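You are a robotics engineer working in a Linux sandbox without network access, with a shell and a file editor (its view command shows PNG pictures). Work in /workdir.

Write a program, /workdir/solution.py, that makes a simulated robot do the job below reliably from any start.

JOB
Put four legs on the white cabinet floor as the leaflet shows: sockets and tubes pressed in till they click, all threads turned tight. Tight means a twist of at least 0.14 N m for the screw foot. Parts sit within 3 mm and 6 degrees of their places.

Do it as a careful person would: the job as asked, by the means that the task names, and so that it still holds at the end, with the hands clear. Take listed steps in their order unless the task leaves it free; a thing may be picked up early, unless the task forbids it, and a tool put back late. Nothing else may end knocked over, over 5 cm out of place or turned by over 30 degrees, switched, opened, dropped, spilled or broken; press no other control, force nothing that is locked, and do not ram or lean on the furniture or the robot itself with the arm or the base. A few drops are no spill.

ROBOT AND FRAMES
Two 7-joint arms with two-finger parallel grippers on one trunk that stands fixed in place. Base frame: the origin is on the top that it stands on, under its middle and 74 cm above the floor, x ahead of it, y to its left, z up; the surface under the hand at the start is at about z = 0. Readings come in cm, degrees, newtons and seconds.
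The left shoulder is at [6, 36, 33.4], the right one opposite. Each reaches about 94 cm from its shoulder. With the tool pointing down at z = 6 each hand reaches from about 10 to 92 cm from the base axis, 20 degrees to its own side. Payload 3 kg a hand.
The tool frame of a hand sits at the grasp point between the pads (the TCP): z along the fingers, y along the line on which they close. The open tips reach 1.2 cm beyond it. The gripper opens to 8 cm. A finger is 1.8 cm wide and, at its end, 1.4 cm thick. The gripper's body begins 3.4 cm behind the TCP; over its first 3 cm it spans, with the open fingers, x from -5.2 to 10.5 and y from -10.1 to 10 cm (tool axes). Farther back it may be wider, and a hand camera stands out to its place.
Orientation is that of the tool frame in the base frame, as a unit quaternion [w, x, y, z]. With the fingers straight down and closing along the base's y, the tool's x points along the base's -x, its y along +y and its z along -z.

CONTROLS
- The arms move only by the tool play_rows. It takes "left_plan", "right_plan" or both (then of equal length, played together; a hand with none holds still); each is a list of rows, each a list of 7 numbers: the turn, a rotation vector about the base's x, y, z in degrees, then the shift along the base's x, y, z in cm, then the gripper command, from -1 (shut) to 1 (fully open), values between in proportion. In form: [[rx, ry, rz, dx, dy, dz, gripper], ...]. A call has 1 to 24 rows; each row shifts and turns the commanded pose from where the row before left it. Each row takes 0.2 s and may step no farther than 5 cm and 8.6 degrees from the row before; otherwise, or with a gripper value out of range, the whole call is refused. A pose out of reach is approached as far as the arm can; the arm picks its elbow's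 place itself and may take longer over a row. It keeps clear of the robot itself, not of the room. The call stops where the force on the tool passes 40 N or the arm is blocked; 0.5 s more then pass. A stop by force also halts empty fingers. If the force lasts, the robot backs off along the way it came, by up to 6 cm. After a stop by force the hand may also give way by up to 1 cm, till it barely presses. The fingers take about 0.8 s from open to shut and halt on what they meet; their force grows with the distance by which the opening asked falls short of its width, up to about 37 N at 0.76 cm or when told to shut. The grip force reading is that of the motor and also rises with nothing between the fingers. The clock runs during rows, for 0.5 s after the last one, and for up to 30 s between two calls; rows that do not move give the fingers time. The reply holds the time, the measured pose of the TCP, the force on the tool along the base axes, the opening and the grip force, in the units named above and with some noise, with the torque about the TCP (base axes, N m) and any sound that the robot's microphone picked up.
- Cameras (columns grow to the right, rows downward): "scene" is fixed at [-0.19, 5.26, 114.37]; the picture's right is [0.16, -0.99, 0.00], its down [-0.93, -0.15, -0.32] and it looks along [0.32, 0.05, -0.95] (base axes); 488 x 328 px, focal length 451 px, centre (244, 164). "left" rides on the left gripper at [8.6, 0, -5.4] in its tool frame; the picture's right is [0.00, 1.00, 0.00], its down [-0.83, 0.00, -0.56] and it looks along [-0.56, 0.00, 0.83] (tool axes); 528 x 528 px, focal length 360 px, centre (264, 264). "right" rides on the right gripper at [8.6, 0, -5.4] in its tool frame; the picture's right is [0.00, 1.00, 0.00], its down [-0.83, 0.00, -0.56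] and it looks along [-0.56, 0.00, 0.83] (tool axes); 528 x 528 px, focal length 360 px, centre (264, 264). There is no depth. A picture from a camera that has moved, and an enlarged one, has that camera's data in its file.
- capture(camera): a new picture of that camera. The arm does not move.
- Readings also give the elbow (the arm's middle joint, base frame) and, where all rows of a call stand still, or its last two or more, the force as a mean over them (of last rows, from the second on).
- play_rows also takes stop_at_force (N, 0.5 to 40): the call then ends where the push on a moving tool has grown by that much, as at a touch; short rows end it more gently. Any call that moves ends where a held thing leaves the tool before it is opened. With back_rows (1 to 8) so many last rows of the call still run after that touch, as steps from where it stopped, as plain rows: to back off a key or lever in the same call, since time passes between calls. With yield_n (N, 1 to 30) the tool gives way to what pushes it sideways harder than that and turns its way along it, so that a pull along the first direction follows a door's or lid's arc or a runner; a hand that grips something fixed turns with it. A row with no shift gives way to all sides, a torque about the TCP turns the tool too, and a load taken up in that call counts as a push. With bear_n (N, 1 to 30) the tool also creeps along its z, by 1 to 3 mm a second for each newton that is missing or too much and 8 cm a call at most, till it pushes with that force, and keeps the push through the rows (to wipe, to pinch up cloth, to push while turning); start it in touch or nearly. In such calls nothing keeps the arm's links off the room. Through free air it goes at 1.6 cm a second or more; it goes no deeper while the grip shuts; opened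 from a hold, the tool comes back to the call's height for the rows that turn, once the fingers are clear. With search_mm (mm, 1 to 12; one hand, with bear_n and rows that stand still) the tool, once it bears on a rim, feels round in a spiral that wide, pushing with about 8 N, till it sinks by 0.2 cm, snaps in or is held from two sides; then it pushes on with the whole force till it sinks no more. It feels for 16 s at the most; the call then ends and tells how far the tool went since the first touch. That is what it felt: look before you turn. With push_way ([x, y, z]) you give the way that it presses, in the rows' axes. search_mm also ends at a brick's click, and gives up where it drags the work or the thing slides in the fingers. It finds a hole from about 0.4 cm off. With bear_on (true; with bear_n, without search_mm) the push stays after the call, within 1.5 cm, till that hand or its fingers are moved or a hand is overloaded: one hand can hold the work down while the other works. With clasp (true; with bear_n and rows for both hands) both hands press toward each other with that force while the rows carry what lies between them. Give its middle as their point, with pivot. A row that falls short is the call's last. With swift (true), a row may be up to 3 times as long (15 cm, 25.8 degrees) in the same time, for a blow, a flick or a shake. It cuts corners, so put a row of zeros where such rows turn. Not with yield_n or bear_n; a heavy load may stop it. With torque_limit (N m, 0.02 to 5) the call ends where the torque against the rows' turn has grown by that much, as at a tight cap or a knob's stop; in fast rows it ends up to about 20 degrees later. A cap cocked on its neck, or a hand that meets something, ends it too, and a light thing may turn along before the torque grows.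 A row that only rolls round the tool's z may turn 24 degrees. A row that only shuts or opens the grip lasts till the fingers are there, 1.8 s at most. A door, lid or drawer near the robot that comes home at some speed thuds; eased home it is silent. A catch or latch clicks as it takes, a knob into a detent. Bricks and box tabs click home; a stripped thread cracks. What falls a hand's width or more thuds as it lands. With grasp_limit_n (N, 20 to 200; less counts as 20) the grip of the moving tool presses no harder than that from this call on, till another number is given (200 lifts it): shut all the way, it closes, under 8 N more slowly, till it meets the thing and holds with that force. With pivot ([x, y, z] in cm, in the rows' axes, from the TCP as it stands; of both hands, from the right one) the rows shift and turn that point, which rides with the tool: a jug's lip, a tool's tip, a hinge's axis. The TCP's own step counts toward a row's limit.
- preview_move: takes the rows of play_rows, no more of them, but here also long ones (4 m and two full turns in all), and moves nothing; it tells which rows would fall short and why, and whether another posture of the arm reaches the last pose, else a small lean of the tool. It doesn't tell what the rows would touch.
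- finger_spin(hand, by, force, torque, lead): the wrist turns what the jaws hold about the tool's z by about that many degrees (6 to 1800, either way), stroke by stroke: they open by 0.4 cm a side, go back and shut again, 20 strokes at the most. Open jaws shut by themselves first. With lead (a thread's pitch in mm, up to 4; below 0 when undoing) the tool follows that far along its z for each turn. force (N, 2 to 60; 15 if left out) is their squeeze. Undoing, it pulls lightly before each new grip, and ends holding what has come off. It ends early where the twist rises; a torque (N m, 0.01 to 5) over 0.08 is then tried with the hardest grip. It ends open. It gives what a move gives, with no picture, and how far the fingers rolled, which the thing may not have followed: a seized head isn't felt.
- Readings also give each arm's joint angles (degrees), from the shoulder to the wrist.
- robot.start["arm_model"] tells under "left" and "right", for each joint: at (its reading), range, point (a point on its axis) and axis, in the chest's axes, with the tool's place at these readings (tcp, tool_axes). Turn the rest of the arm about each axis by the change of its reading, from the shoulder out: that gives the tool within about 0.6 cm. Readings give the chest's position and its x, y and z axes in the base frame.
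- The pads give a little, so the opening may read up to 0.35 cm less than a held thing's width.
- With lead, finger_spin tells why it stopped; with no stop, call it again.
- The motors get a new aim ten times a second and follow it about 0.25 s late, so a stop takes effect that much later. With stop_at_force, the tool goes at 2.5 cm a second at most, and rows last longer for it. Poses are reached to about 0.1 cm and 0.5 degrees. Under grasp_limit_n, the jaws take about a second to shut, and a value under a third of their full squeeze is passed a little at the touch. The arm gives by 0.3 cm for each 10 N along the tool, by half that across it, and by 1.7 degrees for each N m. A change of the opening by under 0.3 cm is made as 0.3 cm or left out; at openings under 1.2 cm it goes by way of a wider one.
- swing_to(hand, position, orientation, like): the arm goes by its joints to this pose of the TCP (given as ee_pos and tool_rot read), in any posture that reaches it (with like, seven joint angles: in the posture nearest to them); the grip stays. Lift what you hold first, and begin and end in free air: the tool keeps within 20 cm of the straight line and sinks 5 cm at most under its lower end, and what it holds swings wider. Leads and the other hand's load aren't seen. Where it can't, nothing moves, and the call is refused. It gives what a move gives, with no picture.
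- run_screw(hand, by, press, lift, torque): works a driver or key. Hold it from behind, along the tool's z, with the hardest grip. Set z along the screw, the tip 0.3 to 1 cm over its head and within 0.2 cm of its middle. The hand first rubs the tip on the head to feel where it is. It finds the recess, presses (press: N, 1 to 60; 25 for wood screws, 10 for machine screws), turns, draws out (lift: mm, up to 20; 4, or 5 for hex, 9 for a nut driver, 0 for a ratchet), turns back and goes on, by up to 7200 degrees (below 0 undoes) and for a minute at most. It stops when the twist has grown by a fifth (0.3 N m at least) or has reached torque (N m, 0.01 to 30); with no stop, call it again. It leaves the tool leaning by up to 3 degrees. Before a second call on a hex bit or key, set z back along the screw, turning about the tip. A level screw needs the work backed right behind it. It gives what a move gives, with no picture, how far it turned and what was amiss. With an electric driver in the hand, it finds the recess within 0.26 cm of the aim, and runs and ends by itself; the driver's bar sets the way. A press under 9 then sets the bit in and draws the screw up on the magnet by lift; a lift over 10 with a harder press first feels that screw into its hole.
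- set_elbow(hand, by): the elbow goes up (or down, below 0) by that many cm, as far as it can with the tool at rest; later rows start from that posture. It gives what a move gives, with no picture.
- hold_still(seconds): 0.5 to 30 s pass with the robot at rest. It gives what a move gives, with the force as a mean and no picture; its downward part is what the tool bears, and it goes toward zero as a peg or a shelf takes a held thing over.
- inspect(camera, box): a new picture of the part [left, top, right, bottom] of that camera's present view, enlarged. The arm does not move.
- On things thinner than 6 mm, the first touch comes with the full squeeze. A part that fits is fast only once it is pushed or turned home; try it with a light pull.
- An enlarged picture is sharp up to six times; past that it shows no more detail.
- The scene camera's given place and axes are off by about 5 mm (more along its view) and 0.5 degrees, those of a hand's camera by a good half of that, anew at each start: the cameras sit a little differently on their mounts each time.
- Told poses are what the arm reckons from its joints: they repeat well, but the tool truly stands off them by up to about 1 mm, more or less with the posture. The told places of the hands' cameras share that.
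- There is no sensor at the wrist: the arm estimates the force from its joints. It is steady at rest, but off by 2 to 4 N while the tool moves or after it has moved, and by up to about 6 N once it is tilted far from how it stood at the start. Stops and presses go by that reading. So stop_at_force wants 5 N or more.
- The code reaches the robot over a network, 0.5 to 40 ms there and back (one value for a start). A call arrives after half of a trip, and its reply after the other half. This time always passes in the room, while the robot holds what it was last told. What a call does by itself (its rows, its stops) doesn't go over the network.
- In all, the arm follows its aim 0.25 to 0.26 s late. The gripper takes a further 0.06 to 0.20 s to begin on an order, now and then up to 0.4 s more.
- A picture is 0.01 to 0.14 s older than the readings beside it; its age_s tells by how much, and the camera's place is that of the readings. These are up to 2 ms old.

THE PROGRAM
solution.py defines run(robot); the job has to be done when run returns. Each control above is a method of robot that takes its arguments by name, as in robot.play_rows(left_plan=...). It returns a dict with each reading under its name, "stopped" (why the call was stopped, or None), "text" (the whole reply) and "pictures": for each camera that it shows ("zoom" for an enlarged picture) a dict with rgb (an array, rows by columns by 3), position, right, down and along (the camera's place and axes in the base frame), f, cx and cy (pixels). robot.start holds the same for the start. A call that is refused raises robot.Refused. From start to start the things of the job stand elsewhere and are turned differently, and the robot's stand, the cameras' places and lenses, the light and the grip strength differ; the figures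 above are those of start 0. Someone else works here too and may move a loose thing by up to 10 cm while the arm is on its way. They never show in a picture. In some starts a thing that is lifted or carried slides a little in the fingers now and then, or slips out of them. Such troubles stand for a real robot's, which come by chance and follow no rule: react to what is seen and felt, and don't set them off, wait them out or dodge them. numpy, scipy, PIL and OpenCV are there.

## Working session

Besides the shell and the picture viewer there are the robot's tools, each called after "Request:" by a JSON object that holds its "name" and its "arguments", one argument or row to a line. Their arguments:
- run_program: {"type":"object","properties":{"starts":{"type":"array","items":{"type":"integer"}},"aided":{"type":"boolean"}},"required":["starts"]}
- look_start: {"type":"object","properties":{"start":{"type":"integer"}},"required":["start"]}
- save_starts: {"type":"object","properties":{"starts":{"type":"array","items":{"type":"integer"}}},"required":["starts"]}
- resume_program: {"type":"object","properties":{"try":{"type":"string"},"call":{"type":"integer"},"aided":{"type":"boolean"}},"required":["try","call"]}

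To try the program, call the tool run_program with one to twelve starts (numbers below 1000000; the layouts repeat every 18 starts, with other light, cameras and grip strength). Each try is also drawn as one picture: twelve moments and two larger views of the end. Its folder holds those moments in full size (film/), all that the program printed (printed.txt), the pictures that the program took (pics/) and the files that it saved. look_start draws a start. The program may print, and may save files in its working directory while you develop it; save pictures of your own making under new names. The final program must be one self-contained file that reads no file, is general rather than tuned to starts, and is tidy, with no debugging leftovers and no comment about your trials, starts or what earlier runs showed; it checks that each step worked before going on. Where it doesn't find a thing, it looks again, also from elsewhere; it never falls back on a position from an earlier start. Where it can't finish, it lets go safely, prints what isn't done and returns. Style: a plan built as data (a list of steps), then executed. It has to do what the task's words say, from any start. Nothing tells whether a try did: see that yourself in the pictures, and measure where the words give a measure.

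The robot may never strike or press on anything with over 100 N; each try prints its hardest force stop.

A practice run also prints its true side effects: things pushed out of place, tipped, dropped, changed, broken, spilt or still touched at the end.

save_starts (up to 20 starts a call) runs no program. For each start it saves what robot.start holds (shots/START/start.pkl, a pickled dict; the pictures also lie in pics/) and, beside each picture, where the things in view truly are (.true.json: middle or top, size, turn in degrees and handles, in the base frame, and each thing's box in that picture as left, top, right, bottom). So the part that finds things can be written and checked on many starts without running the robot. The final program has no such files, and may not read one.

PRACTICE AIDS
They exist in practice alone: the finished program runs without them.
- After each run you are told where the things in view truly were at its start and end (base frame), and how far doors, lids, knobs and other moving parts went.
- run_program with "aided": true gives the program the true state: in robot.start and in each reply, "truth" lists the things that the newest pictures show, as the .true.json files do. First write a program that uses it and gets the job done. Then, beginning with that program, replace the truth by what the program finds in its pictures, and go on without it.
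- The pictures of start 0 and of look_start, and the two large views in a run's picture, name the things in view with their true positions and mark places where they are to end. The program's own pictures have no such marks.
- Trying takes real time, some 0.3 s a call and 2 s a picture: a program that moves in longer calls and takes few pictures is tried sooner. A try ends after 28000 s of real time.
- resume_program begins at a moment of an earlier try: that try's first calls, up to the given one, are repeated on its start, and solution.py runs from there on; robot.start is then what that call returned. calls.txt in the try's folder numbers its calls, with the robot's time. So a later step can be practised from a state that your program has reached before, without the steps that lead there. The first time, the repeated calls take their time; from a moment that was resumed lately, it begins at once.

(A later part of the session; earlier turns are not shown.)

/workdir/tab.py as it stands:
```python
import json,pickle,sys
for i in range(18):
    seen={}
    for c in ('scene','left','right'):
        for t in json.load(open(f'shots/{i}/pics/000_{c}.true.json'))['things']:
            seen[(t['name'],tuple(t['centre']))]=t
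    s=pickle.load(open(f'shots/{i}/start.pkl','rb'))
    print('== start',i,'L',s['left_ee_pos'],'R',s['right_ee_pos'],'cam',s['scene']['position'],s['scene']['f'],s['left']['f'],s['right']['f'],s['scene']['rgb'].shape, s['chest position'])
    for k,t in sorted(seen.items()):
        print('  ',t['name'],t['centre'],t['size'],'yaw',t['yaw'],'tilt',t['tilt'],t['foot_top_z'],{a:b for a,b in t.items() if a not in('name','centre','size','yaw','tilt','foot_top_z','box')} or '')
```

```bash
cd /workdir; python3 -c "
import pickle
s=pickle.load(open('shots/0/start.pkl','rb'))
print(list(s.keys()))"; sed -i "s/s\['scene'\]/s['pictures']['scene']/g; s/s\['left'\]/s['pictures']['left']/g; s/s\['right'\]/s['pictures']['right']/g" tab.py; python3 tab.py | sed 's/\[5.2, 8.2, 4.2\]//; s/\[3.4, 3.4, 8.2\]//; s/\[5.2, 5.2, 4.6\]//'
```

```text
['stopped', 'text', 'time', 'left_ee_pos', 'left_tool_rot', 'left_ft_force', 'left_wrist_torque', 'left_opening', 'left_grasp_force', 'left_joint angles', 'left_elbow', 'right_ee_pos', 'right_tool_rot', 'right_ft_force', 'right_wrist_torque', 'right_opening', 'right_grasp_force', 'right_joint angles', 'right_elbow', 'chest position', 'chest axes', 'pictures', 'arm_model']
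== start 0 L [50.29, 44.53, 29.87] R [59.87, -1.11, 33.48] cam [ -0.19   5.26 114.37] 450.6 360.3 360.3 (328, 488, 3) [0.02, -0.01, 33.4]
   cabinet floor [33.7, 12.0, 2.4] [33.0, 26.4, 1.8] yaw -90.0 tilt 0 [1.5, 3.3] 
   leg kit board [35.5, 12.0, 1.8] [86.0, 33.0, 3.5] yaw -90.0 tilt 0 [0.0, 3.5] 
   leg leaflet [65.4, 14.8, 13.3] [42.0, 19.3, 26.5] yaw -90.0 tilt 0 [0.0, 26.5] 
   leg socket [21.6, -31.5, 2.8]  yaw -142.0 tilt 24 [-1.0, 6.5] 
   leg socket [28.0, -12.5, 3.8]  yaw -90.0 tilt 0 [1.8, 5.9] 
   leg socket [28.0, 36.5, 3.8]  yaw -90.0 tilt 0 [1.8, 5.9] 
   leg socket [30.6, 54.7, 3.6]  yaw -80.0 tilt 0 [1.5, 5.7] 
   leg tube [35.3, -8.2, 3.2]  yaw 72.0 tilt 90 [1.5, 4.9] 
   leg tube [38.0, -30.7, 3.2]  yaw 117.0 tilt 90 [1.5, 4.9] 
   leg tube [39.7, 41.2, 3.2]  yaw -91.0 tilt 90 [1.5, 4.9] 
   leg tube [49.4, 52.1, 3.2]  yaw -163.0 tilt 90 [1.5, 4.9] 
   screw foot [46.7, 36.5, 3.8]  yaw -90.0 tilt 0 [1.5, 6.1] 
   screw foot [47.2, -27.0, 3.8]  yaw 122.0 tilt 0 [1.5, 6.1] 
   screw foot [49.9, -8.6, 3.8]  yaw 95.0 tilt 0 [1.5, 6.1] 
   screw foot [50.4, 44.5, 3.8]  yaw -137.0 tilt 0 [1.5, 6.1] 
== start 1 L [49.21, 45.71, 26.83] R [64.94, -4.18, 26.74] cam [  6.51   6.83 114.8 ] 358.5 360.3 360.3 (328, 488, 3) [-0.0, -0.01, 33.41]
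   cabinet floor [33.7, 12.0, 2.4] [33.0, 26.4, 1.8] yaw -90.0 tilt 0 [1.5, 3.3] 
   leg kit board [35.5, 12.0, 1.8] [86.0, 33.0, 3.5] yaw -90.0 tilt 0 [0.0, 3.5] 
   leg leaflet [65.3, 18.6, 13.3] [42.0, 19.3, 26.5] yaw -88.0 tilt 0 [0.0, 26.5] 
   leg socket [19.6, -22.7, 2.8]  yaw 114.0 tilt 15 [-0.4, 6.1] 
   leg socket [28.0, 36.5, 3.8]  yaw -90.0 tilt 0 [1.8, 5.9] 
   leg socket [28.0, 47.0, 3.8]  yaw -90.0 tilt 0 [1.8, 5.9] 
   leg socket [31.2, -18.3, 3.5]  yaw -115.0 tilt 25 [0.6, 6.5] 
   leg tube [38.0, 36.5, 5.6]  yaw -90.0 tilt 0 [1.5, 9.7] 
   leg tube [39.3, -17.3, 3.2]  yaw 75.0 tilt 90 [1.1, 5.3] 
   leg tube [39.9, -27.0, 3.2]  yaw 86.0 tilt 90 [1.4, 5.0] 
   leg tube [46.8, 53.1, 3.2]  yaw 73.0 tilt 90 [1.0, 5.5] 
   screw foot [46.1, -9.3, 3.8]  yaw -10.0 tilt 0 [1.5, 6.1] 
   screw foot [49.9, 37.1, 3.8]  yaw 11.0 tilt 0 [1.5, 6.1] 
   screw foot [50.8, 45.8, 3.8]  yaw 81.0 tilt 0 [1.5, 6.1] 
   screw foot [61.5, -25.4, 2.3]  yaw -67.0 tilt 180 [0.0, 4.6] 
== start 2 L [51.06, 22.43, 31.98] R [69.47, -36.02, 24.09] cam [  3.63  -3.15 117.07] 361.9 360.3 360.3 (328, 488, 3) [0.01, -0.01, 33.41]
   cabinet floor [28.7, 2.0, 2.4] [33.0, 26.4, 1.8] yaw -90.0 tilt 0 [1.5, 3.3] 
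   leg kit board [30.5, 2.0, 1.8] [86.0, 33.0, 3.5] yaw -90.0 tilt 0 [0.0, 3.5] 
   leg leaflet [60.7, 0.2, 13.3] [42.0, 19.3, 26.5] yaw -92.0 tilt 0 [0.0, 26.5] 
   leg socket [23.0, 26.5, 3.8]  yaw -90.0 tilt 0 [1.8, 5.9] 
   leg socket [24.9, -44.0, 2.0]  yaw -74.0 tilt 25 [-0.9, 5.0] 
   leg socket [25.6, 44.5, 3.6]  yaw -88.0 tilt 0 [1.5, 5.7] 
   leg socket [26.3, -30.7, 3.8]  yaw 33.0 tilt 5 [1.4, 6.3] 
   leg tube [2.1, -22.6, 1.7]  yaw -162.0 tilt 90 [-0.7, 4.2] 
   leg tube [16.7, 49.4, 1.7]  yaw 49.0 tilt 90 [-0.8, 4.1] 
   leg tube [34.9, 30.7, 3.2]  yaw -144.0 tilt 90 [1.5, 4.9] 
   leg tube [37.8, -30.7, 3.2]  yaw 157.0 tilt 90 [1.5, 4.9] 
   screw foot [41.7, -22.5, 3.8]  yaw -90.0 tilt 0 [1.5, 6.1] 
   screw foot [41.7, 26.5, 3.8]  yaw -90.0 tilt 0 [1.5, 6.1] 
   screw foot [46.0, 34.0, 3.8]  yaw -25.0 tilt 0 [1.5, 6.1] 
   screw foot [49.4, -40.1, 1.9]  yaw 55.0 tilt 64 [-2.4, 6.1] 
== start 3 L [48.91, 39.98, 35.05] R [58.02, 0.13, 35.14] cam [  4.15  -3.04 112.1 ] 379.7 360.3 360.3 (328, 488, 3) [0.0, -0.0, 33.4]
   cabinet floor [33.7, 12.0, 2.4] [33.0, 26.4, 1.8] yaw -90.0 tilt 0 [1.5, 3.3] 
   leg kit board [35.5, 12.0, 1.8] [86.0, 33.0, 3.5] yaw -90.0 tilt 0 [0.0, 3.5] 
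   leg leaflet [65.6, 9.7, 13.3] [42.0, 19.3, 26.5] yaw -93.0 tilt 0 [0.0, 26.5] 
   leg socket [17.0, -16.6, 2.0]  yaw -179.0 tilt 25 [-0.9, 5.0] 
   leg socket [28.0, 36.5, 3.8]  yaw -90.0 tilt 0 [1.8, 5.9] 
   leg socket [28.0, 47.0, 3.8]  yaw -90.0 tilt 0 [1.8, 5.9] 
   leg socket [32.6, -20.8, 3.8]  yaw -128.0 tilt 7 [1.2, 6.4] 
   leg tube [38.0, -12.5, 5.6]  yaw -90.0 tilt 0 [1.5, 9.7] 
   leg tube [44.0, 53.3, 3.2]  yaw 171.0 tilt 91 [1.0, 5.4] 
   leg tube [44.8, -29.8, 3.2]  yaw 75.0 tilt 90 [0.9, 5.6] 
   leg tube [47.0, 40.4, 3.2]  yaw -85.0 tilt 90 [0.9, 5.5] 
   screw foot [30.3, -9.4, 3.8]  yaw 161.0 tilt 0 [1.5, 6.1] 
   screw foot [42.0, 33.6, 3.8]  yaw -141.0 tilt 0 [1.5, 6.1] 
   screw foot [42.5, -22.8, 3.8]  yaw -86.0 tilt 0 [1.5, 6.1] 
   screw foot [51.6, 52.8, 3.8]  yaw -140.0 tilt 0 [1.5, 6.1] 
== start 4 L [49.44, 45.44, 31.01] R [53.86, -6.08, 35.73] cam [ -4.64  -2.54 110.85] 442.2 360.3 360.3 (328, 488, 3) [0.0, 0.0, 33.39]
   cabinet floor [33.7, 12.0, 2.4] [33.0, 26.4, 1.8] yaw -90.0 tilt 0 [1.5, 3.3] 
   leg kit board [35.5, 12.0, 1.8] [86.0, 33.0, 3.5] yaw -90.0 tilt 0 [0.0, 3.5] 
   leg leaflet [65.7, 10.2, 13.3] [42.0, 19.3, 26.5] yaw -89.0 tilt 0 [0.0, 26.5] 
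   leg socket [17.6, -14.0, 2.8]  yaw 144.0 tilt 24 [-1.0, 6.5] 
   leg socket [23.6, -29.2, 3.5]  yaw 103.0 tilt 25 [0.6, 6.5] 
   leg socket [28.0, 36.5, 3.8]  yaw -90.0 tilt 0 [1.8, 5.9] 
   leg socket [29.6, 55.9, 2.8]  yaw -114.0 tilt 24 [-1.0, 6.5] 
   leg tube [33.9, -10.2, 5.6]  yaw 151.0 tilt 0 [1.5, 9.7] 
   leg tube [38.0, -23.0, 5.6]  yaw -90.0 tilt 0 [1.5, 9.7] 
   leg tube [38.9, 53.1, 3.2]  yaw -117.0 tilt 90 [0.8, 5.7] 
   leg tube [49.1, 40.2, 3.2]  yaw -124.0 tilt 90 [1.1, 5.3] 
   screw foot [41.6, -16.2, 3.8]  yaw 140.0 tilt 0 [1.5, 6.1] 
   screw foot [46.1, 33.2, 3.8]  yaw -98.0 tilt 0 [1.5, 6.1] 
   screw foot [49.4, 53.6, 3.8]  yaw -40.0 tilt 0 [1.5, 6.1] 
   screw foot [49.7, -20.6, 3.8]  yaw 88.0 tilt 0 [1.5, 6.1] 
== start 5 L [49.95, 25.13, 26.17] R [55.96, -25.26, 26.41] cam [ 2.6000e-01 -7.0000e-02  1.1076e+02] 393.8 360.3 360.3 (328, 488, 3) [-0.01, 0.0, 33.39]
   cabinet floor [33.7, 2.0, 2.4] [33.0, 26.4, 1.8] yaw -90.0 tilt 0 [1.5, 3.3] 
   leg kit board [35.5, 2.0, 1.8] [86.0, 33.0, 3.5] yaw -90.0 tilt 0 [0.0, 3.5] 
   leg leaflet [65.5, 2.1, 13.3] [42.0, 19.3, 26.5] yaw -93.0 tilt 0 [0.0, 26.5] 
   leg socket [18.4, -27.6, 2.8]  yaw -112.0 tilt 20 [-0.8, 6.4] 
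   leg socket [28.0, 26.5, 3.8]  yaw -90.0 tilt 0 [1.8, 5.9] 
   leg socket [28.6, -40.3, 2.8]  yaw 39.0 tilt 18 [-0.6, 6.3] 
   leg socket [29.8, 44.9, 2.8]  yaw 6.0 tilt 14 [-0.3, 6.0] 
   leg tube [22.6, 43.2, 3.2]  yaw 30.0 tilt 90 [1.0, 5.4] 
   leg tube [38.0, -33.0, 5.6]  yaw -90.0 tilt 0 [1.5, 9.7] 
   leg tube [38.0, -22.5, 5.6]  yaw -90.0 tilt 0 [1.5, 9.7] 
   leg tube [38.5, 33.0, 3.2]  yaw 87.0 tilt 90 [0.9, 5.6] 
   screw foot [42.8, 25.6, 3.8]  yaw -162.0 tilt 0 [1.5, 6.1] 
   screw foot [44.5, 42.9, 3.8]  yaw -77.0 tilt 0 [1.5, 6.1] 
   screw foot [46.7, -22.5, 3.8]  yaw -90.0 tilt 0 [1.5, 6.1] 
   screw foot [49.6, -40.4, 3.8]  yaw -13.0 tilt 0 [1.5, 6.1] 
== start 6 L [50.66, 40.77, 28.38] R [55.67, -5.91, 29.58] cam [  2.73  -2.35 116.45] 450.6 360.3 360.3 (328, 488, 3) [0.01, 0.0, 33.41]
   cabinet floor [33.7, 7.0, 2.4] [33.0, 26.4, 1.8] yaw -90.0 tilt 0 [1.5, 3.3] 
   leg kit board [35.5, 7.0, 1.8] [86.0, 33.0, 3.5] yaw -90.0 tilt 0 [0.0, 3.5] 
   leg leaflet [65.5, 2.2, 13.3] [42.0, 19.3, 26.5] yaw -89.0 tilt 0 [0.0, 26.5] 
   leg socket [27.5, -37.1, 2.8]  yaw 36.0 tilt 14 [-0.3, 6.0] 
   leg socket [27.6, -23.3, 3.5]  yaw 115.0 tilt 25 [0.6, 6.5] 
   leg socket [28.0, 31.5, 3.8]  yaw -90.0 tilt 0 [1.8, 5.9] 
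   leg socket [28.0, 42.0, 3.8]  yaw -90.0 tilt 0 [1.8, 5.9] 
   leg tube [25.2, 48.8, 3.2]  yaw 95.0 tilt 90 [1.5, 4.9] 
   leg tube [38.0, -17.5, 5.6]  yaw -90.0 tilt 0 [1.5, 9.7] 
   leg tube [38.0, 31.5, 5.6]  yaw -90.0 tilt 0 [1.5, 9.7] 
   leg tube [43.8, -34.0, 3.2]  yaw -116.0 tilt 90 [1.5, 4.9] 
   screw foot [40.0, 58.4, 2.3]  yaw -56.0 tilt 180 [0.0, 4.6] 
   screw foot [43.7, -20.1, 3.8]  yaw 0.0 tilt 0 [1.5, 6.1] 
   screw foot [46.7, 31.5, 3.8]  yaw -90.0 tilt 0 [1.5, 6.1] 
   screw foot [50.8, -28.7, 3.8]  yaw 113.0 tilt 0 [1.5, 6.1] 
== start 7 L [65.31, 12.95, 33.45] R [46.69, -30.87, 29.94] cam [ -8.39 -74.64  80.03] 392.7 360.3 360.3 (328, 488, 3) [-0.01, 0.02, 33.41]
   cabinet floor [33.7, -8.0, 2.4] [33.0, 26.4, 1.8] yaw -90.0 tilt 0 [1.5, 3.3] 
   leg kit board [35.5, -8.0, 1.8] [86.0, 33.0, 3.5] yaw -90.0 tilt 0 [0.0, 3.5] 
   leg leaflet [64.6, -10.1, 13.3] [42.0, 19.3, 26.5] yaw -92.0 tilt 0 [0.0, 26.5] 
   leg socket [19.4, -41.3, 3.6]  yaw 170.0 tilt 0 [1.5, 5.7] 
   leg socket [24.6, -50.6, 3.6]  yaw 87.0 tilt 0 [1.5, 5.7] 
   leg socket [28.0, 16.5, 3.8]  yaw -90.0 tilt 0 [1.8, 5.9] 
   leg socket [33.4, 34.4, 3.6]  yaw -105.0 tilt 0 [1.5, 5.7] 
   leg tube [26.3, -27.7, 3.2]  yaw -97.0 tilt 90 [1.5, 4.9] 
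   leg tube [38.0, -43.0, 5.6]  yaw -90.0 tilt 0 [1.5, 9.7] 
   leg tube [38.0, 27.0, 5.6]  yaw -90.0 tilt 0 [1.5, 9.7] 
   leg tube [48.7, 22.8, 3.2]  yaw -89.0 tilt 90 [1.5, 5.0] 
   screw foot [42.4, -50.7, 3.8]  yaw 14.0 tilt 0 [1.5, 6.1] 
   screw foot [45.3, 13.4, 3.8]  yaw 11.0 tilt 0 [1.5, 6.1] 
   screw foot [49.5, 31.6, 3.8]  yaw 8.0 tilt 0 [1.5, 6.1] 
   screw foot [49.9, -32.9, 3.8]  yaw -112.0 tilt 0 [1.5, 6.1] 
== start 8 L [50.74, 20.33, 30.77] R [49.06, -24.51, 34.7] cam [  1.21 -69.83  77.26] 360.8 360.3 360.3 (328, 488, 3) [-0.02, 0.0, 33.4]
   cabinet floor [33.7, 2.0, 2.4] [33.0, 26.4, 1.8] yaw -90.0 tilt 0 [1.5, 3.3] 
   leg kit board [35.5, 2.0, 1.8] [86.0, 33.0, 3.5] yaw -90.0 tilt 0 [0.0, 3.5] 
   leg leaflet [63.2, 4.9, 13.3] [42.0, 19.3, 26.5] yaw -90.0 tilt 0 [0.0, 26.5] 
   leg socket [18.6, -23.0, 2.8]  yaw 66.0 tilt 20 [-0.8, 6.4] 
   leg socket [27.4, -40.0, 2.9]  yaw -179.0 tilt 14 [-0.2, 5.9] 
   leg socket [28.0, 26.5, 3.8]  yaw -90.0 tilt 0 [1.8, 5.9] 
   leg socket [36.0, 47.2, 2.0]  yaw 95.0 tilt 25 [-0.9, 5.0] 
   leg tube [40.6, 30.9, 3.2]  yaw -81.0 tilt 90 [1.1, 5.3] 
   leg tube [41.7, -18.9, 3.2]  yaw -166.0 tilt 90 [1.1, 5.3] 
   leg tube [42.9, -37.7, 3.2]  yaw 9.0 tilt 91 [1.1, 5.4] 
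   leg tube [46.4, 44.6, 3.2]  yaw 105.0 tilt 89 [1.0, 5.4] 
   screw foot [46.7, 37.0, 3.8]  yaw -90.0 tilt 0 [1.5, 6.1] 
   screw foot [47.2, 29.8, 3.8]  yaw -19.0 tilt 0 [1.5, 6.1] 
   screw foot [49.9, -29.6, 3.8]  yaw 95.0 tilt 0 [1.5, 6.1] 
   screw foot [51.6, -39.8, 3.8]  yaw 57.0 tilt 0 [1.5, 6.1] 
== start 9 L [59.43, 31.32, 34.88] R [51.72, -13.7, 30.36] cam [ -7.87   0.41 116.61] 434.2 360.3 360.3 (328, 488, 3) [0.01, 0.01, 33.4]
   cabinet floor [33.7, 2.0, 2.4] [33.0, 26.4, 1.8] yaw -90.0 tilt 0 [1.5, 3.3] 
   leg kit board [35.5, 2.0, 1.8] [86.0, 33.0, 3.5] yaw -90.0 tilt 0 [0.0, 3.5] 
   leg leaflet [63.3, 6.8, 13.3] [42.0, 19.3, 26.5] yaw -90.0 tilt 0 [0.0, 26.5] 
   leg socket [20.3, -27.0, 2.9]  yaw 75.0 tilt 14 [-0.2, 6.0] 
   leg socket [26.2, -43.0, 2.0]  yaw -95.0 tilt 25 [-0.9, 5.0] 
   leg socket [28.0, 26.5, 3.8]  yaw -90.0 tilt 0 [1.8, 5.9] 
   leg socket [28.0, 37.0, 3.8]  yaw -90.0 tilt 0 [1.8, 5.9] 
   leg tube [34.6, 43.9, 3.2]  yaw -57.0 tilt 91 [1.1, 5.3] 
   leg tube [42.3, 33.3, 3.2]  yaw -13.0 tilt 90 [1.1, 5.3] 
   leg tube [42.7, -26.5, 3.2]  yaw -7.0 tilt 90 [0.8, 5.6] 
   leg tube [52.7, -47.2, 1.7]  yaw 147.0 tilt 90 [-0.6, 4.0] 
   screw foot [46.7, -22.5, 3.8]  yaw -90.0 tilt 0 [1.5, 6.1] 
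   screw foot [46.7, 26.5, 3.8]  yaw -90.0 tilt 0 [1.5, 6.1] 
   screw foot [51.1, 37.0, 3.8]  yaw 22.0 tilt 0 [1.5, 6.1] 
== start 10 L [45.42, 24.66, 30.34] R [50.91, -18.44, 28.8] cam [-10.95   1.02 110.75] 420.4 360.3 360.3 (328, 488, 3) [0.0, 0.01, 33.4]
   cabinet floor [33.7, 2.0, 2.4] [33.0, 26.4, 1.8] yaw -90.0 tilt 0 [1.5, 3.3] 
   leg kit board [35.5, 2.0, 1.8] [86.0, 33.0, 3.5] yaw -90.0 tilt 0 [0.0, 3.5] 
   leg leaflet [63.7, -0.4, 13.3] [42.0, 19.3, 26.5] yaw -90.0 tilt 0 [0.0, 26.5] 
   leg socket [19.0, -33.1, 2.8]  yaw -130.0 tilt 22 [-0.8, 6.4] 
   leg socket [26.2, -43.1, 2.0]  yaw 89.0 tilt 25 [-0.9, 5.0] 
   leg socket [28.0, 26.5, 3.8]  yaw -90.0 tilt 0 [1.8, 5.9] 
   leg socket [28.0, 37.0, 3.8]  yaw -90.0 tilt 0 [1.8, 5.9] 
   leg tube [26.5, 44.3, 3.2]  yaw 127.0 tilt 91 [1.0, 5.4] 
   leg tube [38.0, 26.5, 5.6]  yaw -90.0 tilt 0 [1.5, 9.7] 
   leg tube [44.4, -27.1, 3.2]  yaw -122.0 tilt 90 [1.1, 5.3] 
   leg tube [48.5, -40.3, 3.2]  yaw 80.0 tilt 90 [1.1, 5.3] 
   screw foot [39.5, -39.5, 3.8]  yaw 165.0 tilt 0 [1.5, 6.1] 
   screw foot [46.4, -19.2, 3.8]  yaw -1.0 tilt 0 [1.5, 6.1] 
   screw foot [46.8, 31.8, 3.8]  yaw 126.0 tilt 0 [1.5, 6.1] 
   screw foot [46.9, 40.9, 3.8]  yaw -148.0 tilt 0 [1.5, 6.1] 
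== start 11 L [49.81, 24.97, 31.02] R [59.63, -11.84, 33.57] cam [  5.38   5.66 123.24] 396.2 360.3 360.3 (328, 488, 3) [-0.0, -0.0, 33.41]
   cabinet floor [33.7, 2.0, 2.4] [33.0, 26.4, 1.8] yaw -90.0 tilt 0 [1.5, 3.3] 
   leg kit board [35.5, 2.0, 1.8] [86.0, 33.0, 3.5] yaw -90.0 tilt 0 [0.0, 3.5] 
   leg leaflet [65.1, 2.4, 13.3] [42.0, 19.3, 26.5] yaw -89.0 tilt 0 [0.0, 26.5] 
   leg socket [24.3, -35.5, 3.8]  yaw -143.0 tilt 4 [1.4, 6.2] 
   leg socket [28.0, 26.5, 3.8]  yaw -90.0 tilt 0 [1.8, 5.9] 
   leg socket [28.0, 37.0, 3.8]  yaw -90.0 tilt 0 [1.8, 5.9] 
   leg socket [36.0, -41.7, 2.8]  yaw 42.0 tilt 14 [-0.3, 6.0] 
   leg tube [19.6, -20.2, 3.2]  yaw 116.0 tilt 90 [1.5, 4.9] 
   leg tube [27.2, 45.3, 3.2]  yaw -170.0 tilt 90 [1.5, 4.9] 
   leg tube [38.0, 26.5, 5.6]  yaw -90.0 tilt 0 [1.5, 9.7] 
   leg tube [50.3, -48.2, 1.7]  yaw 107.0 tilt 90 [-0.5, 4.0] 
   screw foot [42.1, -30.8, 3.8]  yaw 93.0 tilt 0 [1.5, 6.1] 
   screw foot [47.8, 32.9, 3.8]  yaw -146.0 tilt 0 [1.5, 6.1] 
   screw foot [49.9, -26.9, 3.8]  yaw 22.0 tilt 0 [1.5, 6.1] 
== start 12 L [48.9, 45.97, 26.8] R [55.81, -4.23, 33.16] cam [  8.46  -5.25 114.74] 291.6 360.3 360.3 (328, 488, 3) [0.0, -0.01, 33.41]
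   cabinet floor [33.7, 12.0, 2.4] [33.0, 26.4, 1.8] yaw -90.0 tilt 0 [1.5, 3.3] 
   leg kit board [35.5, 12.0, 1.8] [86.0, 33.0, 3.5] yaw -90.0 tilt 0 [0.0, 3.5] 
   leg leaflet [65.3, 13.8, 13.3] [42.0, 19.3, 26.5] yaw -91.0 tilt 0 [0.0, 26.5] 
   leg socket [14.4, -19.8, 2.4]  yaw 152.0 tilt 104 [-0.6, 5.4] 
   leg socket [28.0, -12.5, 3.8]  yaw -90.0 tilt 0 [1.8, 5.9] 
   leg socket [28.0, 36.5, 3.8]  yaw -90.0 tilt 0 [1.8, 5.9] 
   leg socket [28.0, 47.0, 3.8]  yaw -90.0 tilt 0 [1.8, 5.9] 
   leg tube [38.0, 53.9, 3.2]  yaw -95.0 tilt 90 [1.2, 5.2] 
   leg tube [38.5, 40.6, 3.2]  yaw -89.0 tilt 90 [0.7, 5.6] 
   leg tube [40.0, -8.5, 3.2]  yaw -94.0 tilt 90 [1.1, 5.3] 
   leg tube [40.9, -29.4, 3.2]  yaw 75.0 tilt 90 [0.8, 5.7] 
   screw foot [46.1, 39.6, 3.8]  yaw 151.0 tilt 0 [1.5, 6.1] 
   screw foot [46.6, 54.1, 3.8]  yaw 179.0 tilt 0 [1.5, 6.1] 
   screw foot [46.7, -17.9, 3.8]  yaw 111.0 tilt 0 [1.5, 6.1] 
   screw foot [47.5, -29.3, 3.8]  yaw 120.0 tilt 0 [1.5, 6.1] 
== start 13 L [59.48, 27.72, 31.78] R [65.56, -17.63, 32.34] cam [ -29.88 -112.56  129.06] 450.6 360.3 360.3 (328, 488, 3) [0.0, 0.0, 33.4]
   leg leaflet [64.7, -5.4, 13.3] [42.0, 19.3, 26.5] yaw -87.0 tilt 0 [0.0, 26.5] 
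   leg socket [20.7, -35.2, 3.5]  yaw -174.0 tilt 25 [0.6, 6.5] 
   leg socket [28.0, 26.5, 3.8]  yaw -90.0 tilt 0 [1.8, 5.9] 
   leg socket [28.0, 37.0, 3.8]  yaw -90.0 tilt 0 [1.8, 5.9] 
   leg socket [36.4, -40.0, 2.8]  yaw -172.0 tilt 14 [-0.3, 6.0] 
   leg tube [38.0, -33.0, 5.6]  yaw -90.0 tilt 0 [1.5, 9.7] 
   leg tube [38.0, -22.5, 5.6]  yaw -90.0 tilt 0 [1.5, 9.7] 
   leg tube [46.5, 47.9, 2.4]  yaw -164.0 tilt 101 [-0.4, 5.2] 
   screw foot [30.7, 56.2, 2.3]  yaw 44.0 tilt 180 [0.0, 4.6] 
   screw foot [39.5, 33.6, 3.8]  yaw -53.0 tilt 0 [1.5, 6.1] 
   screw foot [46.7, -22.5, 3.8]  yaw -90.0 tilt 0 [1.5, 6.1] 
   screw foot [49.8, -34.3, 3.8]  yaw 42.0 tilt 0 [1.5, 6.1] 
== start 14 L [52.12, 42.36, 29.08] R [60.25, -2.54, 27.67] cam [-9.76  1.65 88.99] 227.0 360.3 360.3 (328, 488, 3) [0.01, 0.02, 33.39]
   cabinet floor [33.7, 12.0, 2.4] [33.0, 26.4, 1.8] yaw -90.0 tilt 0 [1.5, 3.3] 
   leg kit board [35.5, 12.0, 1.8] [86.0, 33.0, 3.5] yaw -90.0 tilt 0 [0.0, 3.5] 
   leg leaflet [65.4, 12.9, 13.3] [42.0, 19.3, 26.5] yaw -93.0 tilt 0 [0.0, 26.5] 
   leg socket [19.5, -23.4, 3.6]  yaw -7.0 tilt 0 [1.5, 5.7] 
   leg socket [28.0, 36.5, 3.8]  yaw -90.0 tilt 0 [1.8, 5.9] 
   leg socket [35.0, -32.1, 2.8]  yaw -25.0 tilt 14 [-0.3, 6.0] 
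   leg socket [40.5, 55.5, 2.8]  yaw 54.0 tilt 24 [-1.0, 6.5] 
   leg tube [27.9, 68.6, 1.7]  yaw 71.0 tilt 90 [-0.2, 3.6] 
   leg tube [38.0, -12.5, 5.6]  yaw -90.0 tilt 0 [1.5, 9.7] 
   leg tube [38.0, 36.5, 5.6]  yaw -90.0 tilt 0 [1.5, 9.7] 
   leg tube [51.2, -27.8, 3.2]  yaw -54.0 tilt 90 [1.5, 5.0] 
   screw foot [43.8, -33.6, 1.9]  yaw -179.0 tilt 64 [-1.9, 5.6] 
   screw foot [46.7, 36.5, 3.8]  yaw -90.0 tilt 0 [1.5, 6.1] 
   screw foot [47.6, -15.6, 3.8]  yaw 58.0 tilt 0 [1.5, 6.1] 
   screw foot [50.6, 51.4, 3.8]  yaw -4.0 tilt 0 [1.5, 6.1] 
== start 15 L [51.82, 45.63, 27.75] R [61.13, -2.02, 30.17] cam [  9.91  -5.06 116.15] 375.1 360.3 360.3 (328, 488, 3) [-0.0, 0.02, 33.4]
   cabinet floor [33.7, 12.0, 2.4] [33.0, 26.4, 1.8] yaw -90.0 tilt 0 [1.5, 3.3] 
   leg kit board [35.5, 12.0, 1.8] [86.0, 33.0, 3.5] yaw -90.0 tilt 0 [0.0, 3.5] 
   leg leaflet [65.5, 14.3, 13.3] [42.0, 19.3, 26.5] yaw -88.0 tilt 0 [0.0, 26.5] 
   leg socket [21.2, -24.5, 3.5]  yaw -6.0 tilt 25 [0.6, 6.5] 
   leg socket [23.8, -13.0, 3.8]  yaw -2.0 tilt 0 [1.8, 5.9] 
   leg socket [28.0, 36.5, 3.8]  yaw -90.0 tilt 0 [1.8, 5.9] 
   leg socket [30.0, 55.2, 2.8]  yaw 166.0 tilt 14 [-0.3, 6.0] 
   leg tube [34.0, 69.3, 1.7]  yaw 121.0 tilt 90 [-0.6, 4.0] 
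   leg tube [39.8, -18.1, 3.2]  yaw 58.0 tilt 90 [1.1, 5.3] 
   leg tube [43.8, 42.2, 3.2]  yaw 119.0 tilt 90 [1.5, 4.9] 
   leg tube [48.5, -28.3, 3.2]  yaw 137.0 tilt 90 [1.5, 4.9] 
   screw foot [39.3, -28.7, 3.8]  yaw 90.0 tilt 0 [1.5, 6.1] 
   screw foot [46.7, 36.5, 3.8]  yaw -90.0 tilt 0 [1.5, 6.1] 
   screw foot [47.2, -17.6, 3.8]  yaw -41.0 tilt 0 [1.5, 6.1] 
   screw foot [49.4, 54.3, 3.8]  yaw 173.0 tilt 0 [1.5, 6.1] 
== start 16 L [52.86, 39.62, 28.54] R [61.02, -2.77, 34.22] cam [ 11.05   5.33 111.01] 403.4 360.3 360.3 (328, 488, 3) [-0.01, 0.01, 33.38]
   cabinet floor [33.7, 12.0, 2.4] [33.0, 26.4, 1.8] yaw -90.0 tilt 0 [1.5, 3.3] 
   leg kit board [35.5, 12.0, 1.8] [86.0, 33.0, 3.5] yaw -90.0 tilt 0 [0.0, 3.5] 
   leg leaflet [65.4, 10.5, 13.3] [42.0, 19.3, 26.5] yaw -91.0 tilt 0 [0.0, 26.5] 
   leg socket [18.0, -22.4, 2.8]  yaw 16.0 tilt 26 [-0.9, 6.6] 
   leg socket [28.0, 36.5, 3.8]  yaw -90.0 tilt 0 [1.8, 5.9] 
   leg socket [28.0, 47.0, 3.8]  yaw -90.0 tilt 0 [1.8, 5.9] 
   leg socket [30.8, -29.9, 2.9]  yaw -7.0 tilt 14 [-0.2, 5.9] 
   leg tube [38.0, -12.5, 5.6]  yaw -90.0 tilt 0 [1.5, 9.7] 
   leg tube [38.0, 36.5, 5.6]  yaw -90.0 tilt 0 [1.5, 9.7] 
   leg tube [39.2, -27.0, 3.2]  yaw 71.0 tilt 90 [1.5, 4.9] 
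   leg tube [63.5, 40.2, 1.7]  yaw 8.0 tilt 90 [0.0, 3.5] 
   screw foot [45.2, 32.4, 3.8]  yaw -180.0 tilt 0 [1.5, 6.1] 
   screw foot [46.7, -12.5, 3.8]  yaw -90.0 tilt 0 [1.5, 6.1] 
   screw foot [48.1, -29.7, 3.8]  yaw 131.0 tilt 0 [1.5, 6.1] 
   screw foot [49.2, 51.4, 3.8]  yaw 174.0 tilt 0 [1.5, 6.1] 
== start 17 L [51.13, 43.32, 33.48] R [53.99, -8.96, 29.67] cam [ -4.91  -1.96 109.78] 332.2 360.3 360.3 (328, 488, 3) [-0.02, -0.01, 33.39]
   cabinet floor [33.7, 12.0, 2.4] [33.0, 26.4, 1.8] yaw -90.0 tilt 0 [1.5, 3.3] 
   leg kit board [35.5, 12.0, 1.8] [86.0, 33.0, 3.5] yaw -90.0 tilt 0 [0.0, 3.5] 
   leg leaflet [64.5, 12.2, 13.3] [42.0, 19.3, 26.5] yaw -89.0 tilt 0 [0.0, 26.5] 
   leg socket [22.4, -25.7, 3.5]  yaw -158.0 tilt 25 [0.6, 6.5] 
   leg socket [24.5, -16.2, 3.5]  yaw 75.0 tilt 25 [0.6, 6.5] 
   leg socket [28.0, 36.5, 3.8]  yaw -90.0 tilt 0 [1.8, 5.9] 
   leg socket [28.0, 47.0, 3.8]  yaw -90.0 tilt 0 [1.8, 5.9] 
   leg tube [33.8, -8.2, 3.2]  yaw 167.0 tilt 90 [1.5, 4.9] 
   leg tube [38.0, -23.0, 5.6]  yaw -90.0 tilt 0 [1.5, 9.7] 
   leg tube [38.0, 36.5, 5.6]  yaw -90.0 tilt 0 [1.5, 9.7] 
   leg tube [46.6, 52.3, 3.2]  yaw -42.0 tilt 90 [1.5, 4.9] 
   screw foot [41.6, -30.5, 3.8]  yaw -37.0 tilt 0 [1.5, 6.1] 
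   screw foot [45.7, -19.5, 3.8]  yaw 62.0 tilt 0 [1.5, 6.1] 
   screw foot [46.7, 36.5, 3.8]  yaw -90.0 tilt 0 [1.5, 6.1] 
   screw foot [62.2, 45.2, 2.3]  yaw 41.0 tilt 180 [0.0, 4.6] 
```

```bash
cd /workdir; cat > solution.py <<'E'
import numpy as np, pickle, time, os, sys
def run(robot):
    print(sys.version, os.getcwd(), os.cpu_count())
    print([a for a in dir(robot) if not a.startswith('_')])
    for box in ([165,0,329,115],[165,0,250,60],[165,50,260,110],[250,50,330,120],[60,80,190,215],[300,110,430,270],[160,115,315,245]):
        r=robot.inspect(camera='scene',box=box)
        print(r['text'])
        for k,p in r['pictures'].items():
            print(k,{a:(b if a!='rgb' else b.shape) for a,b in p.items()})
    for box in ([180,70,400,290],[180,180,400,400],[350,180,528,400]):
        r=robot.inspect(camera='right',box=box)
        for k,p in r['pictures'].items():
            print(k,{a:(b if a!='rgb' else b.shape) for a,b in p.items()})
    r=robot.capture(camera='left')
    print(r.keys(), r['text'])
    print(r.get('truth'))
    r=robot.play_rows(left_plan=[[0,0,0,-1,0,0,1]]*3)
    print(r.keys(), r['text'], r['pictures'].keys())
    print(r.get('truth'))
    r=robot.preview_move(left_plan=[[0,0,0,-10,0,-20,1],[0,90,0,0,0,0,1]])
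    print(r.keys(), r['text'])
    t=time.time(); a=np.random.rand(1000,1000); b=a@a; print(time.time()-t)
E
```

```text
(no output)
```

Request:
{"name": "run_program", "arguments": {
  "starts": [0],
  "aided": true
}}

```text
start 0: the program ran to its end; ended at 2 s after 13 calls; force stops 0; side effects: none; picture: runs/003_start0/film.png
truly, at the start (base frame, cm): leg socket middle [28.0, 36.5, 3.8], turned -90.0 degrees; leg socket middle [30.6, 54.7, 3.6], turned -80.0 degrees; leg socket middle [28.0, -12.5, 3.8], turned -90.0 degrees; leg socket middle [21.6, -31.5, 2.8], turned -142.0 degrees; leg tube middle [39.7, 41.2, 3.2], turned -91.0 degrees; leg tube middle [49.4, 52.1, 3.2], turned -163.0 degrees; leg tube middle [35.3, -8.2, 3.2], turned 72.0 degrees; leg tube middle [38.0, -30.7, 3.2], turned 117.0 degrees; screw foot middle [46.7, 36.5, 3.8], turned -90.0 degrees; screw foot middle [50.4, 44.5, 3.8], turned -137.0 degrees; screw foot middle [49.9, -8.6, 3.8], turned 95.0 degrees; screw foot middle [47.2, -27.0, 3.8], turned 122.0 degrees; leg leaflet middle [65.4, 14.8, 13.3], turned -90.0 degrees; cabinet floor middle [33.7, 12.0, 2.4], turned -90.0 degrees; leg kit board middle [35.5, 12.0, 1.8], turned -90.0 degrees
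truly, at the end (base frame, cm): leg socket middle [28.0, 36.5, 3.8], turned -90.0 degrees; leg socket middle [30.6, 54.7, 3.6], turned -80.0 degrees; leg socket middle [28.0, -12.5, 3.8], turned -90.0 degrees; leg socket middle [21.6, -31.5, 2.8], turned -142.0 degrees; leg tube middle [39.7, 41.2, 3.2], turned -91.0 degrees; leg tube middle [49.4, 52.1, 3.2], turned -163.0 degrees; leg tube middle [35.3, -8.2, 3.2], turned 72.0 degrees; leg tube middle [38.0, -30.7, 3.2], turned 117.0 degrees; screw foot middle [46.7, 36.5, 3.8], turned -90.0 degrees; screw foot middle [50.4, 44.5, 3.8], turned -137.0 degrees; screw foot middle [49.9, -8.6, 3.8], turned 95.0 degrees; screw foot middle [47.2, -27.0, 3.8], turned 122.0 degrees; leg leaflet middle [65.4, 14.8, 13.3], turned -90.0 degrees; cabinet floor middle [33.7, 12.0, 2.4], turned -90.0 degrees; leg kit board middle [35.5, 12.0, 1.8], turned -90.0 degrees
_tool_rot: [-0.001, 0.0, 1.0, 0.0]
right_ft_force: [0.0, 0.2, 0.4]
right_wrist_torque: [-0.03, -0.01, 0.01]
right_opening: 7.99
right_grasp_force: 0.1
right_joint angles: [28.4, 16.4, 5.1, 96.4, -1.5, 67.4, 34.0]
right_elbow: [20.42, -27.4, 61.41]
left joints allow a turn about the tool's z of: [240.0, -140.0]
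chest position: [0.02, -0.01, 33.4]
chest axes: [[1.0, 0.0, 0.0], [0.0, 1.0, 0.0], [0.0, 0.0, 1.0]] dict_keys([])
[{'name': 'leg socket', 'centre': [28.0, 36.5, 3.8], 'size': [5.2, 8.2, 4.2], 'yaw': -90.0, 'tilt': 0, 'foot_top_z': [1.8, 5.9]}, {'name': 'leg socket', 'centre': [30.6, 54.7, 3.6], 'size': [5.2, 8.2, 4.2], 'yaw': -80.0, 'tilt': 0, 'foot_top_z': [1.5, 5.7]}, {'name': 'leg socket', 'centre': [28.0, -12.5, 3.8], 'size': [5.2, 8.2, 4.2], 'yaw': -90.0, 'tilt': 0, 'foot_top_z': [1.8, 5.9]}, {'name': 'leg socket', 'centre': [21.6, -31.5, 2.8], 'size': [5.2, 8.2, 4.2], 'yaw': -142.0, 'tilt': 24, 'foot_top_z': [-1.0, 6.5]}, {'name': 'leg tube', 'centre': [39.7, 41.2, 3.2], 'size': [3.4, 3.4, 8.2], 'yaw': -91.0, 'tilt': 90, 'foot_top_z': [1.5, 4.9]}, {'name': 'leg tube', 'centre': [49.4, 52.1, 3.2], 'size': [3.4, 3.4, 8.2], 'yaw': -163.0, 'tilt': 90, 'foot_top_z': [1.5, 4.9]}, {'name': 'leg tube', 'centre': [35.3, -8.2, 3.2], 'size': [3.4, 3.4, 8.2], 'yaw': 72.0, 'tilt': 90, 'foot_top_z': [1.5, 4.9]}, {'name': 'leg tube', 'centre': [38.0, -30.7, 3.2], 'size': [3.4, 3.4, 8.2], 'yaw': 117.0, 'tilt': 90, 'foot_top_z': [1.5, 4.9]}, {'name': 'screw foot', 'centre': [46.7, 36.5, 3.8], 'size': [5.2, 5.2, 4.6], 'yaw': -90.0, 'tilt': 0, 'foot_top_z': [1.5, 6.1]}, {'name': 'screw foot', 'centre': [50.4, 44.5, 3.8], 'size': [5.2, 5.2, 4.6], 'yaw': -137.0, 'tilt': 0, 'foot_top_z': [1.5, 6.1]}, {'name': 'screw foot', 'centre': [49.9, -8.6, 3.8], 'size': [5.2, 5.2, 4.6], 'yaw': 95.0, 'tilt': 0, 'foot_top_z': [1.5, 6.1]}, {'name': 'screw foot', 'centre': [47.2, -27.0, 3.8], 'size': [5.2, 5.2, 4.6], 'yaw': 122.0, 'tilt': 0, 'foot_top_z': [1.5, 6.1]}, {'name': 'leg leaflet', 'centre': [65.4, 14.8, 13.3], 'size': [42.0, 19.3, 26.5], 'yaw': -90.0, 'tilt': 0, 'foot_top_z': [0.0, 26.5]},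 {'name': 'cabinet floor', 'centre': [33.7, 12.0, 2.4], 'size': [33.0, 26.4, 1.8], 'yaw': -90.0, 'tilt': 0, 'foot_top_z': [1.5, 3.3]}, {'name': 'leg kit board', 'centre': [35.5, 12.0, 1.8], 'size': [86.0, 33.0, 3.5], 'yaw': -90.0, 'tilt': 0, 'foot_top_z': [0.0, 3.5]}]
dict_keys(['stopped', 'text', 'every row is in reach', 'truth', 'pictures']) every row is in reach
0.08976864814758301
```

```bash
cd /workdir; ls -R runs/003_start0; head -c 3500 runs/003_start0/printed.txt; cat runs/003_start0/calls.txt
```

```text
runs/003_start0:
calls.txt
film
film.png
pics
printed.txt
solution.py

runs/003_start0/film:
00_0s.png
01_0s.png
02_0s.png
03_0s.png
04_0s.png
05_0s.png
06_2s.png
07_2s.png
08_2s.png
09_2s.png
10_2s.png
11_2s.png

runs/003_start0/pics:
000_left.json
000_left.png
000_right.json
000_right.png
000_scene.json
000_scene.png
001_zoom.json
001_zoom.png
002_zoom.json
002_zoom.png
003_zoom.json
003_zoom.png
004_zoom.json
004_zoom.png
005_zoom.json
005_zoom.png
006_zoom.json
006_zoom.png
007_zoom.json
007_zoom.png
008_zoom.json
008_zoom.png
009_zoom.json
009_zoom.png
010_zoom.json
010_zoom.png
011_left.json
011_left.png
3.13.15 (main, Aug  5 2026, 12:25:43) [GCC 15.3.0] /workdir/runs/003_start0 2
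['Refused', 'start']
2.85 times; it has an f, cx and cy of its own
zoom {'position': array([ -0.19,   5.26, 114.37]), 'right': array([ 0.1629, -0.9866,  0.    ]), 'down': array([-0.9338, -0.1542, -0.323 ]), 'along': array([ 0.3187,  0.0526, -0.9464]), 'f': 1285.2, 'cx': 235.4, 'cy': 467.8, 'age_s': 0.073, 'rgb': (328, 488, 3)}
5.47 times; it has an f, cx and cy of its own
zoom {'position': array([ -0.19,   5.26, 114.37]), 'right': array([ 0.1629, -0.9866,  0.    ]), 'down': array([-0.9338, -0.1542, -0.323 ]), 'along': array([ 0.3187,  0.0526, -0.9464]), 'f': 2463.2, 'cx': 443.5, 'cy': 896.5, 'age_s': 0.113, 'rgb': (328, 488, 3)}
5.14 times; it has an f, cx and cy of its own
zoom {'position': array([ -0.19,   5.26, 114.37]), 'right': array([ 0.1629, -0.9866,  0.    ]), 'down': array([-0.9338, -0.1542, -0.323 ]), 'along': array([ 0.3187,  0.0526, -0.9464]), 'f': 2314.6, 'cx': 405.8, 'cy': 595.5, 'age_s': 0.096, 'rgb': (328, 488, 3)}
4.69 times; it has an f, cx and cy of its own
zoom {'position': array([ -0.19,   5.26, 114.37]), 'right': array([ 0.1629, -0.9866,  0.    ]), 'down': array([-0.9338, -0.1542, -0.323 ]), 'along': array([ 0.3187,  0.0526, -0.9464]), 'f': 2111.3, 'cx': 28.5, 'cy': 534.2, 'age_s': 0.07, 'rgb': (328, 488, 3)}
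2.43 times; it has an f, cx and cy of its own
zoom {'position': array([ -0.19,   5.26, 114.37]), 'right': array([ 0.1629, -0.9866,  0.    ]), 'down': array([-0.9338, -0.1542, -0.323 ]), 'along': array([ 0.3187,  0.0526, -0.9464]), 'f': 1094.8, 'cx': 533.1, 'cy': 204.1, 'age_s': 0.053, 'rgb': (328, 488, 3)}
2.05 times; it has an f, cx and cy of its own
zoom {'position': array([ -0.19,   5.26, 114.37]), 'right': array([ 0.1629, -0.9866,  0.    ]), 'down': array([-0.9338, -0.1542, -0.323 ]), 'along': array([ 0.3187,  0.0526, -0.9464]), 'f': 923.7, 'cx': -4.0, 'cy': 110.7, 'age_s': 0.103, 'rgb': (328, 488, 3)}
2.52 times; it has an f, cx and cy of its own
zoom {'position': array([ -0.19,   5.26, 114.37]), 'right': array([ 0.1629, -0.9866,  0.    ]), 'down': array([-0.9338, -0.1542, -0.323 ]), 'along': array([ 0.3187,  0.0526, -0.9464]), 'f': 1136.9, 'cx': 260.4, 'cy': 123.6, 'age_s': 0.077, 'rgb': (328, 488, 3)}
zoom {'position': array([51.28, -1.03, 38.95]), 'right': array([-5.e-04,  1.e+00,  4.e-04]), 'down': array([8.276e-01, 3.000e-04, 5.614e-01]), 'along': array([ 5.614e-01,  6.000e-04, -8.276e-01]), 'f': 864.6, 'cx': 201.6, 'cy': 465.6, 'age_s': 0.038, 'rgb': (528, 528, 3)}
zoom {'position': array([51.28, -1.03, 38.95]), 'right': array([-5.e-04,  1.e+00,  4.e-04]), 'down': array([8.276e-01, 2.000e-04, 5.614e-01]), 'along': array([ 5.614e-01,  6.000e-04, -8.276e-01]), 'f': 864.6, 'cx': 201.6, 'cy': 201.6, 'age_s': 0.021, 'rgb': (528, 528, 3)}
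zoom {'position': array([51.28, -1.03, 38.95]), 'right': array([-4.e-04,  1.e+00,  5.e-04]), 'down': array([8.275e-01, 1.000e-04, 5.614e-01]), 'along': array([ 5.614e-01,  6.000e-04, -8.276e-01]), 'f': 864.6, 'cx': -105.6, 'cy': 201.6, 'age_s': 0.048, 'rgb': (528, 528, 3)}
dict_keys(['stopped', 'text', 'taken', 'truth', 'pictures']) taken
[{'name': 'leg socket', 'centre': [28.0, 36.5, 3.8], 'size': [5.2, 8.2, 4.2], 'yaw': -90.0, 'tilt': 0, 'foot_top_z': [1.8, 5.9]}, {'name': 'leg socket', 'centre': [30.6, 54.7, 3.6], 'size': [5.2, 8.2, 4.2], 'yaw': -80.0, 'tilt': 0, 'foot_top_z': [1.5, 5.7]}, {'name': 'leg socket', 'centre': [28.0, -12.5, 3.8], 'size': [5.2, 8.2, 4.2], 'yaw': -90.0, 'tilt': 0, 1 0.1 s inspect
2 0.1 s inspect
3 0.1 s inspect
4 0.2 s inspect
5 0.2 s inspect
6 0.3 s inspect
7 0.3 s inspect
8 0.4 s inspect
9 0.4 s inspect
10 0.5 s inspect
11 0.5 s capture
12 1.7 s play_rows
13 1.7 s preview_move
```

```bash
cd /workdir; cat > mont.py <<'E'
import sys
from PIL import Image, ImageDraw
def mont(files,out,cols=3,scale=1.0):
    ims=[Image.open(f).convert('RGB') for f in files]
    w=int(max(i.width for i in ims)*scale);h=int(max(i.height for i in ims)*scale)
    rows=(len(ims)+cols-1)//cols
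    W=Image.new('RGB',(w*cols,h*rows))
    for j,im in enumerate(ims):
        im=im.resize((int(im.width*scale),int(im.height*scale)),Image.LANCZOS)
        ImageDraw.Draw(im).text((3,3),files[j].split('/')[-1],fill=(255,255,0))
        W.paste(im,((j%cols)*w,(j//cols)*h))
    W.save(out)
if __name__=='__main__':
    mont(sys.argv[4:],sys.argv[1],int(sys.argv[2]),float(sys.argv[3]))
E
P=runs/003_start0/pics; python3 mont.py pics/a.png 2 1.6 $P/002_zoom.png $P/003_zoom.png $P/004_zoom.png $P/005_zoom.png $P/006_zoom.png $P/007_zoom.png; python3 -c "
from PIL import Image
W=Image.new('RGB',(528*3,528))
for j,n in enumerate(('008','009','010')):
    W.paste(Image.open('$P/'+n+'_zoom.png').rotate(180),(528*j,0))
W.save('pics/b.png')"
```

```text
(no output)
```

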